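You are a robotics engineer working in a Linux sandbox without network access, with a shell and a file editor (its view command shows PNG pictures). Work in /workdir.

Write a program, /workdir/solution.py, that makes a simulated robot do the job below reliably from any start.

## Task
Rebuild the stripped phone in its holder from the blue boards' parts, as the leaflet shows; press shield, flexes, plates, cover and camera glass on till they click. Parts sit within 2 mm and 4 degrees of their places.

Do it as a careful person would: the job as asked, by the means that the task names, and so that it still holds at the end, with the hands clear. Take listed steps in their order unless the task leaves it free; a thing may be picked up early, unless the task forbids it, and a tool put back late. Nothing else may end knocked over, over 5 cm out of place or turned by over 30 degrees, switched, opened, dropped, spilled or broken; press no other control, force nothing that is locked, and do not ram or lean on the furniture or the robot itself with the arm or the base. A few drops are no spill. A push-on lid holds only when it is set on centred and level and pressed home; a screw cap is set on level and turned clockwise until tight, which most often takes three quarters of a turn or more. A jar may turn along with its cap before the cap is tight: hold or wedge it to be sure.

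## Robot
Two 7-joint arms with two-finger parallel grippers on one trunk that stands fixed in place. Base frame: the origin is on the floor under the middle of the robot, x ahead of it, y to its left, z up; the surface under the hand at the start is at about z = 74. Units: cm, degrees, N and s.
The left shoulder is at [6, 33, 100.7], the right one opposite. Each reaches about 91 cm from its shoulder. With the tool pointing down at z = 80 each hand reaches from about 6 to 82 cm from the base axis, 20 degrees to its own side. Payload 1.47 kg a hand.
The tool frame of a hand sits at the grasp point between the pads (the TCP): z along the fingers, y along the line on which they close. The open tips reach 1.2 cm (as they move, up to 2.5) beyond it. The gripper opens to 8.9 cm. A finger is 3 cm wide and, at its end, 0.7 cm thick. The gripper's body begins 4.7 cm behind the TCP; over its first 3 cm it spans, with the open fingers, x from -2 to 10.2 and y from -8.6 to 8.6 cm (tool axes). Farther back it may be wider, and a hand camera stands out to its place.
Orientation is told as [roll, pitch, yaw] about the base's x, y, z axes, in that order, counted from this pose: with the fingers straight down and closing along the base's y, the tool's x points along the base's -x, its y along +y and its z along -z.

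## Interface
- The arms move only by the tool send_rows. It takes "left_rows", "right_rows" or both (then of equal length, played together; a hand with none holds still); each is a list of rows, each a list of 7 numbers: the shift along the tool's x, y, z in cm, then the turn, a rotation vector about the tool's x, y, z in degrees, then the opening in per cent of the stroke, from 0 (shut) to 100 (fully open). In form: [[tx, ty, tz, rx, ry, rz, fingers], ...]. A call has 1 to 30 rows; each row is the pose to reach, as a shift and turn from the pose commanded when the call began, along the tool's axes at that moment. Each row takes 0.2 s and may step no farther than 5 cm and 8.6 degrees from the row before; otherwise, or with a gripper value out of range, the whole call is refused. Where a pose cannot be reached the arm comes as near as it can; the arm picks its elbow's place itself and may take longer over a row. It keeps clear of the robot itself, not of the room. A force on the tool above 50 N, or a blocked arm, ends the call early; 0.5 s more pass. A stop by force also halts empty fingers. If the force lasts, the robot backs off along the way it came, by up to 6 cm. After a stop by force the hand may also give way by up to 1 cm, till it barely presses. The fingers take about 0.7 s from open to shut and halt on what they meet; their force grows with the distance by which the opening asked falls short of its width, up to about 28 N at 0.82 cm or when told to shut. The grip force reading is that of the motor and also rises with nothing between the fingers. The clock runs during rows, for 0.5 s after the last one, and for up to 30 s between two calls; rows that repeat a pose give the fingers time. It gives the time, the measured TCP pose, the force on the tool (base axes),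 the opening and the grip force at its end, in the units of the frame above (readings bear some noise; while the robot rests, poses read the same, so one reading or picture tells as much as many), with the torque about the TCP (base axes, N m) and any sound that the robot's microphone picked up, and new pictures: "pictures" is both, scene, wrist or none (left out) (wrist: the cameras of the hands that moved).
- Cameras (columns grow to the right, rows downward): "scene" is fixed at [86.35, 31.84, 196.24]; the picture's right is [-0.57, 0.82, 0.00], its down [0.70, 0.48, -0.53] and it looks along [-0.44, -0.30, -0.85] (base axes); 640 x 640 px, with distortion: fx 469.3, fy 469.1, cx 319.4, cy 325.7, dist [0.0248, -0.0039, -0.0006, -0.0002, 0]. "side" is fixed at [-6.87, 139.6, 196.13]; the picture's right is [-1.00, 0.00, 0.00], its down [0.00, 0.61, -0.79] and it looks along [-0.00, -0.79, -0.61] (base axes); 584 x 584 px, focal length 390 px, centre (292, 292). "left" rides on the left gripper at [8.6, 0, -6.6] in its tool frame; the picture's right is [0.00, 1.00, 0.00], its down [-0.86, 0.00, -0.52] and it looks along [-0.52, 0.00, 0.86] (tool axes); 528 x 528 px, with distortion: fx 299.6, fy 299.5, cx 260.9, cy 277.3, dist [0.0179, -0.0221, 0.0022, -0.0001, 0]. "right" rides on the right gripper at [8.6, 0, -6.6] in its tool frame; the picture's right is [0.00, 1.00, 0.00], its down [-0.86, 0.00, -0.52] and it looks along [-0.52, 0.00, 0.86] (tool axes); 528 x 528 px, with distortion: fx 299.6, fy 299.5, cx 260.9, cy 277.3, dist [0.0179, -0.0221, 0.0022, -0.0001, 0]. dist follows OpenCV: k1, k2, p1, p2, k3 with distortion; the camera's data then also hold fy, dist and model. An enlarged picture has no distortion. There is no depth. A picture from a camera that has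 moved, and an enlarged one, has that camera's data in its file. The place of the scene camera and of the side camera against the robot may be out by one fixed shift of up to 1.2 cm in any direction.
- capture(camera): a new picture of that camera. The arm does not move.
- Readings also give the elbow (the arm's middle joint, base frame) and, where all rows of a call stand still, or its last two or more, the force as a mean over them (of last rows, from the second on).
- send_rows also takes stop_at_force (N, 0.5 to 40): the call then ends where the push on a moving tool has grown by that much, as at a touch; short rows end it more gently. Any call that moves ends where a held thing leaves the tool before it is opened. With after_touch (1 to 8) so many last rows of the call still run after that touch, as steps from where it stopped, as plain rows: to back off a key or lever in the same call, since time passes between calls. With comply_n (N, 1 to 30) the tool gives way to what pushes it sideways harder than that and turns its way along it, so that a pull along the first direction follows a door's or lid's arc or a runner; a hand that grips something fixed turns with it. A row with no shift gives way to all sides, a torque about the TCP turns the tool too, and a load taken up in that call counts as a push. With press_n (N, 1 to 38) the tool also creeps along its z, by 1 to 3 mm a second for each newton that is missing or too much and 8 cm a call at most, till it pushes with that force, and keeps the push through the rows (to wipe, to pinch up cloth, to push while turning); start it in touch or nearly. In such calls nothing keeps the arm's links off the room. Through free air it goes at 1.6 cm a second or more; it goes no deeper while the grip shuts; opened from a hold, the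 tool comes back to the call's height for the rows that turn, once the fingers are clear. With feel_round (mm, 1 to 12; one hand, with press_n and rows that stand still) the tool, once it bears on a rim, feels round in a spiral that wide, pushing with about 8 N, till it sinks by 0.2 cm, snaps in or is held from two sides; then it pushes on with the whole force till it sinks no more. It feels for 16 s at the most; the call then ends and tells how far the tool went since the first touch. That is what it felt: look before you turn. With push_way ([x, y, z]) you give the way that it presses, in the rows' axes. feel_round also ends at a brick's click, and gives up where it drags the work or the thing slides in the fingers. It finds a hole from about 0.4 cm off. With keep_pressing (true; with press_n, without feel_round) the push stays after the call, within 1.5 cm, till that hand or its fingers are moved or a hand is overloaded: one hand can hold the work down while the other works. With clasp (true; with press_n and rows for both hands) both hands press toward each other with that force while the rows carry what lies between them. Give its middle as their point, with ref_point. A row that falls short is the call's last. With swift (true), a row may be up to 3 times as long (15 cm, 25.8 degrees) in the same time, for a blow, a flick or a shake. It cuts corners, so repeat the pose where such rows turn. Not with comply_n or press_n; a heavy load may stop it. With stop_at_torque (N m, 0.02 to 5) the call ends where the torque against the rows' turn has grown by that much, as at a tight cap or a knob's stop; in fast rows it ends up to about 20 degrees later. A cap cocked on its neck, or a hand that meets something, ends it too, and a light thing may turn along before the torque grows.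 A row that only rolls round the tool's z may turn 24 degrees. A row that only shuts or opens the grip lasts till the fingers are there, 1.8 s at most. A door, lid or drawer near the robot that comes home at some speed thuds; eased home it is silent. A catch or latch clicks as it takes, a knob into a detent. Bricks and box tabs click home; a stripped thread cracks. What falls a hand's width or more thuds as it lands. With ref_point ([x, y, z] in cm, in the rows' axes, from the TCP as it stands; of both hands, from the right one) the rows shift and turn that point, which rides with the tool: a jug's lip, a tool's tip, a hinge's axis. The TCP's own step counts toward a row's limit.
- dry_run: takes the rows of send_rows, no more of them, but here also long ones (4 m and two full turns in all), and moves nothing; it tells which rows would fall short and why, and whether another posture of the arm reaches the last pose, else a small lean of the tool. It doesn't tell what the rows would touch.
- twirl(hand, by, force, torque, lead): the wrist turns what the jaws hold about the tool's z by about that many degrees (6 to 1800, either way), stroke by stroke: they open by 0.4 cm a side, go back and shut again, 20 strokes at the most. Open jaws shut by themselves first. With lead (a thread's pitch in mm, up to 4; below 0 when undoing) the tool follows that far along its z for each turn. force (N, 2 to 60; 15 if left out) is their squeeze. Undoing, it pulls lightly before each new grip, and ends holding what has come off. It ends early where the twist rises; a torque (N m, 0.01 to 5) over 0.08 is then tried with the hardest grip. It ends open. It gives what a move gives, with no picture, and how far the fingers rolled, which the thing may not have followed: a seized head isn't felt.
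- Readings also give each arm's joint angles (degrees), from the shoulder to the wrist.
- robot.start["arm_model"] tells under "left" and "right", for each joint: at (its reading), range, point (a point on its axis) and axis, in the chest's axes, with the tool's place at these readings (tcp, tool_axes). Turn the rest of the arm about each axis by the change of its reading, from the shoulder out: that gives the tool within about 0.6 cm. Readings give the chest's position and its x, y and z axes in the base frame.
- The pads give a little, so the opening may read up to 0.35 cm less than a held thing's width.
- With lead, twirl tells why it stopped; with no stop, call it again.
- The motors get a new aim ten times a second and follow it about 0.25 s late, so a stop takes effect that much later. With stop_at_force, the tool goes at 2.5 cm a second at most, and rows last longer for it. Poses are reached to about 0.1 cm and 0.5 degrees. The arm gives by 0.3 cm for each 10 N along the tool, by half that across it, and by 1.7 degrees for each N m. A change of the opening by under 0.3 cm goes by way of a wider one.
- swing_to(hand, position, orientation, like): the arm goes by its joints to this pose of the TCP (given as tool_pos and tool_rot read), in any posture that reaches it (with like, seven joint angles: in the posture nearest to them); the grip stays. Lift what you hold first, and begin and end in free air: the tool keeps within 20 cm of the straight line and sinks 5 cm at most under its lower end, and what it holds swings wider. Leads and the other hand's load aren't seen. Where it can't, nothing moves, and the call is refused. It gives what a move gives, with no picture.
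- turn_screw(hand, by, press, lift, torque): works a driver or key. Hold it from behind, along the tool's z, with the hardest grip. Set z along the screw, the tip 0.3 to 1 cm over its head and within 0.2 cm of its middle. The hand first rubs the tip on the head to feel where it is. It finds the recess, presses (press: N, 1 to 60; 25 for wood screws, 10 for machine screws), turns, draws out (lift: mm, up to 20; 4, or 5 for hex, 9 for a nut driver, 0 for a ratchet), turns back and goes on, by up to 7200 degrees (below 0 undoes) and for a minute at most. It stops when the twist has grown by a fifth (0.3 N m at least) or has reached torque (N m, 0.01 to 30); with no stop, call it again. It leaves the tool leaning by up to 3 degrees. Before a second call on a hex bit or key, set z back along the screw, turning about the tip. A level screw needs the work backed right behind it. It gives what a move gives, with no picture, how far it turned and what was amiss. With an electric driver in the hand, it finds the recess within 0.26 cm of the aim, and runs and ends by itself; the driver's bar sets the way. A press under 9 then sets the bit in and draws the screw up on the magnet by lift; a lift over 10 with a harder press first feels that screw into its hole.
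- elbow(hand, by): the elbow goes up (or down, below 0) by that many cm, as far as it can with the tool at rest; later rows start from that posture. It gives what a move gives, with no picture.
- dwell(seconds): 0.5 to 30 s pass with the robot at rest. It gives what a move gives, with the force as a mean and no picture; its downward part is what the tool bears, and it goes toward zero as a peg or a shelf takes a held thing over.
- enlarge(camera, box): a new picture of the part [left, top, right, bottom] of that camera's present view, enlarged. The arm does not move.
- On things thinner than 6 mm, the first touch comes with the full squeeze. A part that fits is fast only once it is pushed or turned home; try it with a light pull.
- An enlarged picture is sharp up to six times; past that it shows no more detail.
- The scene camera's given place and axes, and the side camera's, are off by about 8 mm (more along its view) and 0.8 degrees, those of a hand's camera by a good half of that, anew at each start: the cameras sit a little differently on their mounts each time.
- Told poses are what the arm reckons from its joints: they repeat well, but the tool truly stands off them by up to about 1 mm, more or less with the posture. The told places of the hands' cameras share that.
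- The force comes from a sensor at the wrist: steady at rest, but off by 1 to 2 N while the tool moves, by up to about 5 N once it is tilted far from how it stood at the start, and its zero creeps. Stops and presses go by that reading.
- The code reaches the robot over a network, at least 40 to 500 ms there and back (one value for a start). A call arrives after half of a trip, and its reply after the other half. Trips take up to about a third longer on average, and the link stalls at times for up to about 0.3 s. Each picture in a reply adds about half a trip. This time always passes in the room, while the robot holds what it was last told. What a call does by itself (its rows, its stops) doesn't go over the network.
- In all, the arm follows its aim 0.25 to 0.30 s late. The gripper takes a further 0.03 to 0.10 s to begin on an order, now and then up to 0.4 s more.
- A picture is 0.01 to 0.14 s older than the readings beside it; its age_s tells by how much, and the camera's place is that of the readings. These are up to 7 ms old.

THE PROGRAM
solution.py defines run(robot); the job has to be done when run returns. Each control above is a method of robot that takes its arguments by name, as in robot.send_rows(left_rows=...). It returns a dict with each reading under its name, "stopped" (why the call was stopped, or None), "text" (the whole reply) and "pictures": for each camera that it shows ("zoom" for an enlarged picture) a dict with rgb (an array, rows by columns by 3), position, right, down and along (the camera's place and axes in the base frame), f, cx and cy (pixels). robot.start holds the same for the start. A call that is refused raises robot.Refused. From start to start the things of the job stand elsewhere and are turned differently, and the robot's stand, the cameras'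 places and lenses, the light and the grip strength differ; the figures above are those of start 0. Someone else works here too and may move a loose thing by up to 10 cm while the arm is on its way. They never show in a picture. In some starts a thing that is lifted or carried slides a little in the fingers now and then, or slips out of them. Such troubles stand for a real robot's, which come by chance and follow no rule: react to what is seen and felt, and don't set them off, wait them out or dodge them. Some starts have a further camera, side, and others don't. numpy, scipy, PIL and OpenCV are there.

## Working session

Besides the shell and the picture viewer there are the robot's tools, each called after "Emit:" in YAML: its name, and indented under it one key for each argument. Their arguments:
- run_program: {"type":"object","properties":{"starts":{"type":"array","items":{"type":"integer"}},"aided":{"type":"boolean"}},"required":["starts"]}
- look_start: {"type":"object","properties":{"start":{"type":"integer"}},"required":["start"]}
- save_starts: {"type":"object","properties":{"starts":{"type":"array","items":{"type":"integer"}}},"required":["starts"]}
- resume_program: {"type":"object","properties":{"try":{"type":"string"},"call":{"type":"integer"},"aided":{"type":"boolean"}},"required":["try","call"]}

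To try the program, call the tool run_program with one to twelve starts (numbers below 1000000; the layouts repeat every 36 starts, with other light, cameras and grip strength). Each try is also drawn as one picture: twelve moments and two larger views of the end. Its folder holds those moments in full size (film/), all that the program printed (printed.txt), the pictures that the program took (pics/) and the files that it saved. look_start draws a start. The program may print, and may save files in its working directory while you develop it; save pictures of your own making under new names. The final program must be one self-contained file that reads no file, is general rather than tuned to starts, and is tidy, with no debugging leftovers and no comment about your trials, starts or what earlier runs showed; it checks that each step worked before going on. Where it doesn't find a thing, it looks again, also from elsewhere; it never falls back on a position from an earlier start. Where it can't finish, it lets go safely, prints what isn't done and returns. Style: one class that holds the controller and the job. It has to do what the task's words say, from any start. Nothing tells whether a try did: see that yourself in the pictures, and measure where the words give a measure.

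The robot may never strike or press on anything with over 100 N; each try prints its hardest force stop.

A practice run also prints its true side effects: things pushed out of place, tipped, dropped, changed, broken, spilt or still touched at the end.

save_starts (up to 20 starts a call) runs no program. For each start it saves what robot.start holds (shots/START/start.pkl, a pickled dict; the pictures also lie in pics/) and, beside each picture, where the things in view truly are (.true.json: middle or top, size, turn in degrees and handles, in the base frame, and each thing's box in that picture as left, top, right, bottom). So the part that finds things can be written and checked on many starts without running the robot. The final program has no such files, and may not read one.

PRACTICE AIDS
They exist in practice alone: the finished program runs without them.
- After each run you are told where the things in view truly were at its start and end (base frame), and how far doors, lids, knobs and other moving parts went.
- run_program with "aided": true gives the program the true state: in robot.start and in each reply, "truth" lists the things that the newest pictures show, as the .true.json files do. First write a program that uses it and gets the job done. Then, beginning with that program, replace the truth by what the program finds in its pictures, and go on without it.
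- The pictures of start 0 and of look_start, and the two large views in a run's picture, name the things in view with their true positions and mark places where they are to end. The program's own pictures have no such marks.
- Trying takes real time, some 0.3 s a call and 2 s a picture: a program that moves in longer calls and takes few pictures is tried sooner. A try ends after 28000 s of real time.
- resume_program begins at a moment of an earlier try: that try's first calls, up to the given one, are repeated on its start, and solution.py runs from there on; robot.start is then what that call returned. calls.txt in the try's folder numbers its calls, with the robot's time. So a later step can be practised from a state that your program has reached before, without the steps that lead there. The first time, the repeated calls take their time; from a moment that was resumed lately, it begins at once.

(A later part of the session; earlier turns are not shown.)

Emit:
run_program:
  starts: [1,2]
  aided: true

```text
start 1: the program crashed; ended at 1538 s after 883 calls; force stops 0; side effects: none; picture: runs/040_start1/film.png
truly, at the start (base frame, cm): green main board middle [66.5, 30.6, 75.5], turned -85.0 degrees; blue dock board middle [58.2, -6.2, 75.5], turned -116.0 degrees; ear speaker middle [58.9, 31.2, 75.5], turned -85.0 degrees; front camera middle [59.3, 27.0, 75.6], turned -85.0 degrees; main camera middle [59.6, 22.8, 75.7], turned -85.0 degrees; wide camera middle [63.5, 23.1, 75.7], turned -85.0 degrees; speaker box middle [55.8, -11.1, 75.6], turned -116.0 degrees; coin motor middle [53.8, -15.0, 75.5], turned -116.0 degrees; headphone jack middle [52.1, -18.6, 75.6], turned -116.0 degrees; slim battery middle [63.0, -10.1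, 75.5], turned -116.0 degrees; charging coil middle [57.8, -19.0, 75.4], turned -116.0 degrees; chip shield middle [67.8, 24.7, 75.3], turned -85.0 degrees; long flex middle [67.5, -13.8, 75.2], turned -116.0 degrees; battery flex middle [62.0, -21.7, 75.2], turned -116.0 degrees; board cover plate middle [73.6, 30.3, 75.4], turned -85.0 degrees; dock cover plate middle [75.0, 24.6, 75.4], turned -85.0 degrees
truly, at the end (base frame, cm): green main board middle [68.7, 12.3, 75.8], turned -89.0 degrees; blue dock board middle [69.5, 3.2, 75.9], turned -89.0 degrees; ear speaker middle [69.3, 14.4, 75.9], turned -90.0 degrees; front camera middle [67.4, 14.4, 75.9], turned -90.0 degrees; main camera middle [71.5, 14.2, 76.0], turned 0.0 degrees; wide camera middle [71.5, 12.7, 76.0], turned -90.0 degrees; speaker box middle [55.6, -11.0, 75.6], turned -115.0 degrees; coin motor middle [59.0, 8.5, 74.2], turned -17.0 degrees; headphone jack middle [58.6, 8.5, 74.7], turned -90.0 degrees; slim battery middle [63.1, -10.1, 75.5], turned -118.0 degrees; charging coil middle [57.8, -19.0, 75.4], turned -116.0 degrees; chip shield middle [67.8, 24.7, 75.3], turned -85.0 degrees; long flex middle [67.5, -13.8, 75.2], turned -116.0 degrees; battery flex middle [62.0, -21.7, 75.2], turned -116.0 degrees; board cover plate middle [73.6, 30.3, 75.4], turned -85.0 degrees; dock cover plate middle [75.0, 24.6, 75.4], turned -85.0 degrees
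solution.py:171: RuntimeWarning: invalid value encountered in arccos
  return np.degrees(np.arccos(min(pose[2, 2], 1)))
Traceback (most recent call last):
  File "solution.py", line 1432, in run
    try: b.fit_part(part); res = 'ok'
         ~~~~~~~~~~^^^^^^
  File "solution.py", line 1365, in fit_part
    s.save(part.name); TAG[0] = part.name.replace(' ', '_'); return super().fit_part(part)
                                                                    ~~~~~~~~~~~~~~~~^^^^^^
  File "solution.py", line 1237, in fit_part
    self.locate(part)
    ~~~~~~~~~~~^^^^^^
  File "solution.py", line 1005, in locate
    if any(self.examine(part, spot) for spot in spots[:4]):
       ~~~^^^^^^^^^^^^^^^^^^^^^^^^^^^^^^^^^^^^^^^^^^^^^^^^
  File "solution.py", line 1005, in <genexpr>
    if any(self.examine(part, spot) for spot in spots[:4]):
           ~~~~~~~~~~~~^^^^^^^^^^^^
  File "solution.py", line 1377, in examine
    QUIET[0] = True; s.exam = part; t0 = time.process_time(); r = super().examine(part, spot); QUIET[0] = False
                                                                  ~~~~~~~~~~~~~~~^^^^^^^^^^^^
  File "solution.py", line 987, in examine
    for middle, quality in recognise(shots, part, spot)[:6]:
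                           ~~~~~~~~~^^^^^^^^^^^^^^^^^^^
  File "solution.py", line 1326, in recognise
    print('RECOGNISE', name, spot.place[:2].round(1), [(p[:3, 3].round(1).tolist(), round(yaw_of(p)), round(tilt_of(p)), round(q, 2)) for p, q in r[:3]])
                                                                                                      ~~~~~^^^^^^^^^^^^
ValueError: cannot convert float NaN to integer

start 2: the program crashed; ended at 424 s after 291 calls; force stops 0; side effects: none; picture: runs/040_start2/film.png
truly, at the start (base frame, cm): green main board middle [64.6, 31.4, 75.5], turned -89.0 degrees; blue dock board middle [59.8, -10.6, 75.5], turned -83.0 degrees; ear speaker middle [57.1, 32.5, 75.5], turned -89.0 degrees; front camera middle [57.1, 28.3, 75.6], turned -89.0 degrees; main camera middle [57.2, 24.1, 75.7], turned -89.0 degrees; wide camera middle [61.1, 24.1, 75.7], turned -89.0 degrees; speaker box middle [60.5, -16.0, 75.6], turned -83.0 degrees; coin motor middle [61.0, -20.4, 75.5], turned -83.0 degrees; headphone jack middle [61.5, -24.3, 75.6], turned -83.0 degrees; slim battery middle [65.9, -11.3, 75.5], turned -83.0 degrees; charging coil middle [66.5, -21.5, 75.4], turned -83.0 degrees; chip shield middle [65.5, 25.4, 75.3], turned -89.0 degrees; long flex middle [71.7, -11.8, 75.2], turned -83.0 degrees; battery flex middle [71.5, -21.5, 75.2], turned -83.0 degrees; board cover plate middle [71.6, 30.7, 75.4], turned -89.0 degrees; dock cover plate middle [72.7, 24.9, 75.4], turned -89.0 degrees
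truly, at the end (base frame, cm): green main board middle [73.7, 12.4, 75.8], turned -90.0 degrees; blue dock board middle [62.5, 7.5, 74.2], turned 80.0 degrees; ear speaker middle [57.1, 32.5, 75.5], turned -89.0 degrees; front camera middle [64.0, 8.9, 74.4], turned -106.0 degrees; main camera middle [57.2, 24.1, 75.7], turned -89.0 degrees; wide camera middle [60.6, 22.0, 74.9], turned 16.0 degrees; speaker box middle [60.5, -16.0, 75.6], turned -83.0 degrees; coin motor middle [61.0, -20.4, 75.5], turned -83.0 degrees; headphone jack middle [61.5, -24.3, 75.6], turned -83.0 degrees; slim battery middle [65.9, -11.3, 75.5], turned -83.0 degrees; charging coil middle [66.5, -21.5, 75.4], turned -83.0 degrees; chip shield middle [65.5, 25.4, 75.3], turned -89.0 degrees; long flex middle [71.7, -11.8, 75.2], turned -83.0 degrees; battery flex middle [71.5, -21.5, 75.2], turned -83.0 degrees; board cover plate middle [71.6, 30.7, 75.4], turned -89.0 degrees; dock cover plate middle [72.7, 24.9, 75.4], turned -89.0 degrees
solution.py:171: RuntimeWarning: invalid value encountered in arccos
  return np.degrees(np.arccos(min(pose[2, 2], 1)))
Traceback (most recent call last):
  File "solution.py", line 1432, in run
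    try: b.fit_part(part); res = 'ok'
         ~~~~~~~~~~^^^^^^
  File "solution.py", line 1365, in fit_part
    s.save(part.name); TAG[0] = part.name.replace(' ', '_'); return super().fit_part(part)
                                                                    ~~~~~~~~~~~~~~~~^^^^^^
  File "solution.py", line 1237, in fit_part
    self.locate(part)
    ~~~~~~~~~~~^^^^^^
  File "solution.py", line 1005, in locate
    if any(self.examine(part, spot) for spot in spots[:4]):
       ~~~^^^^^^^^^^^^^^^^^^^^^^^^^^^^^^^^^^^^^^^^^^^^^^^^
  File "solution.py", line 1005, in <genexpr>
    if any(self.examine(part, spot) for spot in spots[:4]):
           ~~~~~~~~~~~~^^^^^^^^^^^^
  File "solution.py", line 1377, in examine
    QUIET[0] = True; s.exam = part; t0 = time.process_time(); r = super().examine(part, spot); QUIET[0] = False
                                                                  ~~~~~~~~~~~~~~~^^^^^^^^^^^^
  File "solution.py", line 987, in examine
    for middle, quality in recognise(shots, part, spot)[:6]:
                           ~~~~~~~~~^^^^^^^^^^^^^^^^^^^
  File "solution.py", line 1326, in recognise
    print('RECOGNISE', name, spot.place[:2].round(1), [(p[:3, 3].round(1).tolist(), round(yaw_of(p)), round(tilt_of(p)), round(q, 2)) for p, q in r[:3]])
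                                                                                                      ~~~~~^^^^^^^^^^^^
ValueError: cannot convert float NaN to integer
```

```bash
cd /workdir; sed -i 's/np.arccos(min(pose\[2, 2\], 1))/np.arccos(np.clip(pose[2, 2], -1, 1))/' core.py; cat > ev.sh <<'E'
#!/bin/bash
grep -hE '^(==|DROP|TRUTH|CHANGES|RECOG|EXAM|LAY|LAID|FAILED|REFUSED|GRIP.*None|SLIDE)' runs/$1/log.txt | awk '/^TRUTH/{if($0==p)next;p=$0}1' | sed -e 's/np.float64//g' -e 's/  */ /g' | cut -c1-${W:-170}
E
chmod +x ev.sh; ./ev.sh 040_start1
```

```text
== main board: state 46 t=81.5
DROP main board 0.57 0 [68.796 15.85 77.266]
CHANGES c010 [([66.6, 30.3], 0.78), ([67.4, 20.0], 0.76)]
RECOGNISE r011_main_board [67.4 20. ] [([67.9, 20.0, 74.5], -89, 3, 0.99), ([67.9, 20.0, 74.5], -89, 3, 0.99), ([67.9, 20.0, 74.5], -89, 3, 0.99)]
EXAMINED main board True [67.89 20.04 74.45] -89 3 cpu 10
TRUTH [67.9, 20.1, 74.6] -89.0 5
== dock board: state 102 t=174.3
DROP dock board 0.78 0 [69.45 3.26 77.163]
CHANGES c019 [([65.9, -1.3], 0.66), ([58.2, -5.8], 0.59)]
RECOGNISE r020_dock_board [65.9 -1.3] [([66.7, -1.2, 74.0], -90, 7, 0.81), ([66.7, -1.2, 74.0], -89, 8, 0.8), ([66.7, -1.2, 74.0], -89, 8, 0.79)]
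EXAMINED dock board True [66.74 -1.22 73.89] -90 7 cpu 10
TRUTH [66.8, -1.3, 74.2] -90.0 0
LAY dock board upright (2.3, 1.6) heading 0 tilt 7 grip [ 0. 0. -0.1 0. 0. 90. ] to 0 0
GRIP dock board None
LAID False
CHANGES c022 [([66.0, -1.4], 0.66), ([58.2, -5.8], 0.59)]
RECOGNISE r023_dock_board [66. -1.4] [([66.9, -1.3, 73.9], -90, 0, 0.85), ([66.8, -1.2, 74.1], -90, 0, 0.83), ([66.8, -1.2, 74.1], -90, 0, 0.83)]
EXAMINED dock board True [66.85 -1.21 74.04] -90 0 cpu 10
TRUTH [66.9, -1.3, 74.2] -90.0 0
LAY dock board upright (2.3, 1.6) heading 0 tilt 0 grip [ 0. 0. -0.1 -31.3 31.3 -86. ] to 50 0
GRIP dock board None
LAID False
CHANGES c027 [([66.0, -1.4], 0.66), ([58.2, -5.8], 0.59)]
RECOGNISE r028_dock_board [66. -1.4] [([66.9, -1.2, 74.0], -91, 0, 0.83), ([66.9, -1.2, 74.0], -91, 0, 0.83), ([66.9, -1.2, 74.0], -91, 0, 0.82)]
EXAMINED dock board True [66.9 -1.27 74.03] -90 0 cpu 10
LAY dock board upright (2.3, 1.6) heading 0 tilt 0 grip [ 0.9 -0. -0.1 0. 0. 90. ] to 0 0
GRIP dock board None
LAID False
CHANGES c032 [([66.1, -1.4], 0.67), ([58.2, -5.8], 0.58)]
RECOGNISE r033_dock_board [66.1 -1.4] [([66.8, -1.2, 74.1], -90, 0, 0.82), ([66.8, -1.2, 74.1], -90, 0, 0.82), ([66.9, -1.2, 73.9], -90, 6, 0.86)]
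EXAMINED dock board True [66.88 -1.27 74.04] -90 0 cpu 11
LAY dock board upright (2.3, 1.6) heading 0 tilt 0 grip [ 0.9 0. -0.1 -31.3 31.3 -86. ] to 50 0
LAID True
== front camera: state 276 t=490.0
DROP front camera 0.55 0 [66.253 16.404 77.382]
CHANGES c049 [([63.9, 20.1], 0.73), ([59.4, 27.0], 0.72), ([76.1, 36.8], 0.43), ([78.6, 36.8], 0.43), ([81.7, 36.8], 0.43), ([80.5, 36.7], 0.42)]
RECOGNISE r050_front_camera [63.9 20.1] [([64.2, 20.2, 74.3], 10, 0, 0.95), ([64.2, 20.2, 74.3], -170, 0, 0.95), ([64.2, 20.2, 74.3], 10, 0, 0.95)]
EXAMINED front camera True [64.16 20.25 74.03] -81 0 cpu 5
TRUTH [64.2, 20.3, 74.3] -80.0 0
LAY front camera upright (0.9, 0.9) heading 9 tilt 0 grip [ 0. 0. 0.2 0. 0. -90. ] to 0 0
LAID True
== ear speaker: state 358 t=624.1
DROP ear speaker 0.98 0 [69.697 14.411 77.414]
CHANGES c062 [([59.1, 31.0], 0.63), ([69.5, 15.3], 0.47), ([78.9, 44.5], 0.26)]
RECOGNISE r063_ear_speaker [69.5 15.3] [([69.0, 15.0, 76.2], 89, 0, 0.89), ([69.0, 15.0, 76.2], -91, 0, 0.89), ([69.0, 15.0, 76.2], 89, 0, 0.89)]
EXAMINED ear speaker True [69.04 15.02 75.9 ] -91 0 cpu 7
TRUTH [69.0, 15.1, 76.1] -91.0 0
SLIDE ear speaker
SLIDE ear speaker
SLIDE ear speaker
== wide camera: state 430 t=740.1
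DROP wide camera 0.75 0 [71.507 12.729 77.374]
CHANGES c079 [([69.5, 16.2], 0.78), ([63.6, 23.0], 0.77), ([71.0, 36.6], 0.3), ([74.0, 36.6], 0.29)]
RECOGNISE r080_wide_camera [69.5 16.2] [([69.3, 16.2, 75.8], 1, 14, 0.91), ([69.3, 16.2, 75.8], -179, 14, 0.91), ([69.3, 16.2, 75.8], 1, 14, 0.9)]
EXAMINED wide camera True [69.34 16.16 75.5 ] -89 14 cpu 4
TRUTH [69.3, 16.3, 75.9] -88.0 15
LAY wide camera upright (1.1, 1.1) heading 1 tilt 14 grip [ 0. 0. 0.2 0. 0. 90. ] to -50 0
LAID True
== main camera: state 501 t=855.7
DROP main camera 0.74 -51 [67.246 16.821 80.371]
CHANGES c090 [([67.3, 17.4], 0.66), ([59.8, 22.6], 0.59)]
RECOGNISE r091_main_camera [67.3 17.4] [([68.0, 17.6, 74.8], -15, 90, 0.91), ([68.0, 17.6, 74.8], 165, 90, 0.91), ([68.0, 17.6, 74.8], -14, 90, 0.91)]
EXAMINED main camera True [67.91 17.28 74.8 ] -15 90 cpu 5
TRUTH [68.0, 17.7, 74.9] -15.0 89
LAY main camera overturned ((1.3000000000000005), (0.6000000000000002)) heading -105 tilt 27 grip [ -0.3 0. 0.4 -15.7 -15.7 89. ] to -50 0
LAID True
CHANGES c094 [([58.5, 9.0], 0.72), ([59.8, 22.6], 0.61), ([67.7, 17.5], 0.28), ([73.6, 12.9], 0.26)]
RECOGNISE r095_main_camera [58.5 9. ] [([58.6, 8.5, 74.6], 41, 90, 0.84), ([58.6, 8.5, 74.6], -139, 90, 0.84), ([58.6, 8.5, 74.6], 41, 90, 0.84)]
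EXAMINED main camera True [58.81 8.25 74.61] -139 90 cpu 4
TRUTH [58.5, 8.6, 74.6] 40.0 90
LAY main camera overturned ((1.3), (0.6000000000000003)) heading -49 tilt 0 grip [0. 0. 0.4 0. 0. 0. ] to 0 0
LAID True
CHANGES c098 [([58.4, 8.8], 0.68), ([59.8, 22.6], 0.59), ([73.7, 10.4], 0.3), ([73.8, 7.6], 0.27)]
RECOGNISE r099_main_camera [58.4 8.8] [([58.5, 8.4, 74.7], 18, 93, 0.84), ([58.5, 8.4, 74.7], -162, 93, 0.84), ([58.5, 8.4, 74.8], -9, 90, 0.8)]
EXAMINED main camera True [58.21 8.41 74.74] -90 93 cpu 4
TRUTH [58.5, 8.5, 74.6] 90.0 90
LAY main camera overturned ((1.3000000000000005), (0.6000000000000002)) heading 180 tilt 3 grip [ 0. 0. 0.4 0. 0. 180. ] to 80 0
LAID True
CHANGES c102 [([58.6, 8.8], 0.71), ([59.8, 22.6], 0.6), ([86.6, -6.6], 0.33), ([86.5, -4.7], 0.33), ([86.6, -8.6], 0.32), ([73.6, 13.1], 0.28)]
RECOGNISE r103_main_camera [58.6 8.8] [([58.5, 8.4, 74.6], -103, 90, 0.86), ([58.5, 8.4, 74.6], 70, 90, 0.86), ([58.5, 8.4, 74.6], -10, 90, 0.84)]
EXAMINED main camera True [58.59 8.66 74.6 ] -9 90 cpu 6
TRUTH [58.5, 8.5, 74.6] -10.0 90
LAY main camera overturned ((1.3), (0.6000000000000003)) heading 81 tilt 0 grip [0. 0. 0.4 0. 0. 0. ] to 0 0
LAID True
CHANGES c106 [([58.8, 8.8], 0.66), ([59.7, 22.6], 0.6), ([86.5, -5.3], 0.33), ([86.5, -8.7], 0.28), ([86.5, -3.1], 0.27)]
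RECOGNISE r107_main_camera [58.8 8.8] [([58.7, 8.5, 74.7], 91, 90, 0.9), ([58.7, 8.5, 74.7], -89, 90, 0.9), ([58.7, 8.5, 74.7], -71, 90, 0.9)]
EXAMINED main camera True [58.36 8.45 74.65] -89 90 cpu 5
TRUTH [58.7, 8.5, 74.6] -90.0 90
LAY main camera overturned ((1.3000000000000005), (0.6000000000000002)) heading -179 tilt 0 grip [ 0. 0. 0.4 0. 0. 180. ] to 80 0
LAID True
CHANGES c110 [([58.6, 8.9], 0.66), ([59.7, 22.6], 0.6)]
RECOGNISE r111_main_camera [58.6 8.9] [([58.5, 8.4, 74.6], 113, 90, 0.84), ([58.5, 8.4, 74.6], -64, 90, 0.84), ([58.5, 8.4, 74.7], -9, 90, 0.84)]
EXAMINED main camera True [58.59 8.72 74.65] -9 90 cpu 5
TRUTH [58.5, 8.4, 74.6] 169.0 90
LAY main camera overturned ((1.3), (0.6000000000000003)) heading 81 tilt 0 grip [0. 0. 0.4 0. 0. 0. ] to 0 0
LAID False
CHANGES c113 [([58.7, 6.3], 0.68), ([59.8, 22.7], 0.6), ([86.5, 25.2], 0.34), ([86.5, -4.9], 0.31), ([73.8, 10.7], 0.28), ([86.5, -2.5], 0.28)]
RECOGNISE r114_main_camera [58.7 6.3] [([58.9, 5.6, 74.7], 96, 90, 0.88), ([58.9, 5.6, 74.7], -84, 90, 0.88), ([58.9, 5.6, 74.7], 21, 90, 0.86)]
EXAMINED main camera True [59.24 5.66 74.66] -84 90 cpu 5
TRUTH [58.9, 5.6, 74.6] -158.0 90
LAY main camera overturned ((1.3), (0.6000000000000003)) heading 6 tilt 0 grip [ 0. 0. 0.4 21. -0. -0. ] to 0 80
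LAID True
CHANGES c117 [([59.2, 8.6], 0.72), ([59.7, 22.6], 0.6)]
RECOGNISE r118_main_camera [59.2 8.6] [([59.1, 8.4, 74.3], 0, 0, 0.86), ([59.1, 8.4, 74.3], 180, 0, 0.86), ([59.1, 8.4, 74.3], 0, 0, 0.86)]
EXAMINED main camera True [59.11 8.37 74.02] -90 0 cpu 6
TRUTH [59.1, 8.4, 74.4] -1.0 0
== coin motor: state 746 t=1297.1
DROP coin motor 0.66 -42 [65.107 -2.985 79.889]
CHANGES c126 [([45.6, 16.0], 0.79), ([53.8, -14.7], 0.66), ([73.9, 23.4], 0.29)]
RECOGNISE r127_coin_motor [45.6 16. ] [([45.4, 16.7, 74.5], -50, 91, 0.76), ([45.4, 16.7, 74.5], 130, 91, 0.76), ([45.4, 16.7, 74.5], -49, 90, 0.76)]
EXAMINED coin motor True [45.6 16.86 74.48] -49 91 cpu 5
TRUTH [45.5, 16.7, 74.5] -50.0 90
LAY coin motor overturned ((1.0), (0.40000000000000024)) heading 41 tilt 1 grip [0. 0. 0.3 0. 0. 0. ] to 0 0
LAID True
CHANGES c130 [([58.1, 8.0], 0.74), ([53.8, -14.7], 0.66)]
RECOGNISE r131_coin_motor [58.1 8. ] [([58.4, 8.6, 74.3], 95, 91, 0.77), ([58.4, 8.6, 74.3], -85, 91, 0.77), ([58.4, 8.6, 74.4], 91, 90, 0.74)]
EXAMINED coin motor True [58.64 8.6 74.34] -86 91 cpu 4
TRUTH [58.5, 8.5, 74.5] -90.0 90
LAY coin motor overturned ((1.0), (0.40000000000000024)) heading 4 tilt 2 grip [ 0. 0. 0.3 20.3 1.3 -0.3] to 0 80
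REFUSED swing_to it found no way there; nothing moved
FAILED coin motor the right hand does not get the coin motor to its place
TRUTH [58.9, 8.4, 74.2] -17.0 0
== headphone jack: state 823 t=1435.0
DROP headphone jack 0.36 -59 [ 58.486 -11.523 80.215]
CHANGES c138 [([52.0, -18.2], 0.71), ([57.0, -10.5], 0.7), ([69.6, 15.2], 0.28)]
RECOGNISE r139_headphone_jack [ 57. -10.5] [([57.0, -10.7, 74.8], -100, 180, 0.73), ([57.0, -10.7, 74.8], 80, 180, 0.73), ([57.0, -10.7, 74.8], -100, 180, 0.73)]
EXAMINED headphone jack True [ 56.99 -10.7 75.09] -100 180 cpu 11
TRUTH [57.1, -10.8, 74.8] -100.0 180
LAY headphone jack overturned ((1.1), (0.9000000000000001)) heading -10 tilt 0 grip [ 0. 0. 0.1 -40. 0. 0. ] to 0 0
LAID True
CHANGES c142 [([58.3, 8.6], 0.73), ([51.9, -18.2], 0.7), ([62.3, -6.8], 0.44), ([55.2, -10.0], 0.43), ([66.1, -8.7], 0.4), ([79.6, 21.5], 0.39)]
```

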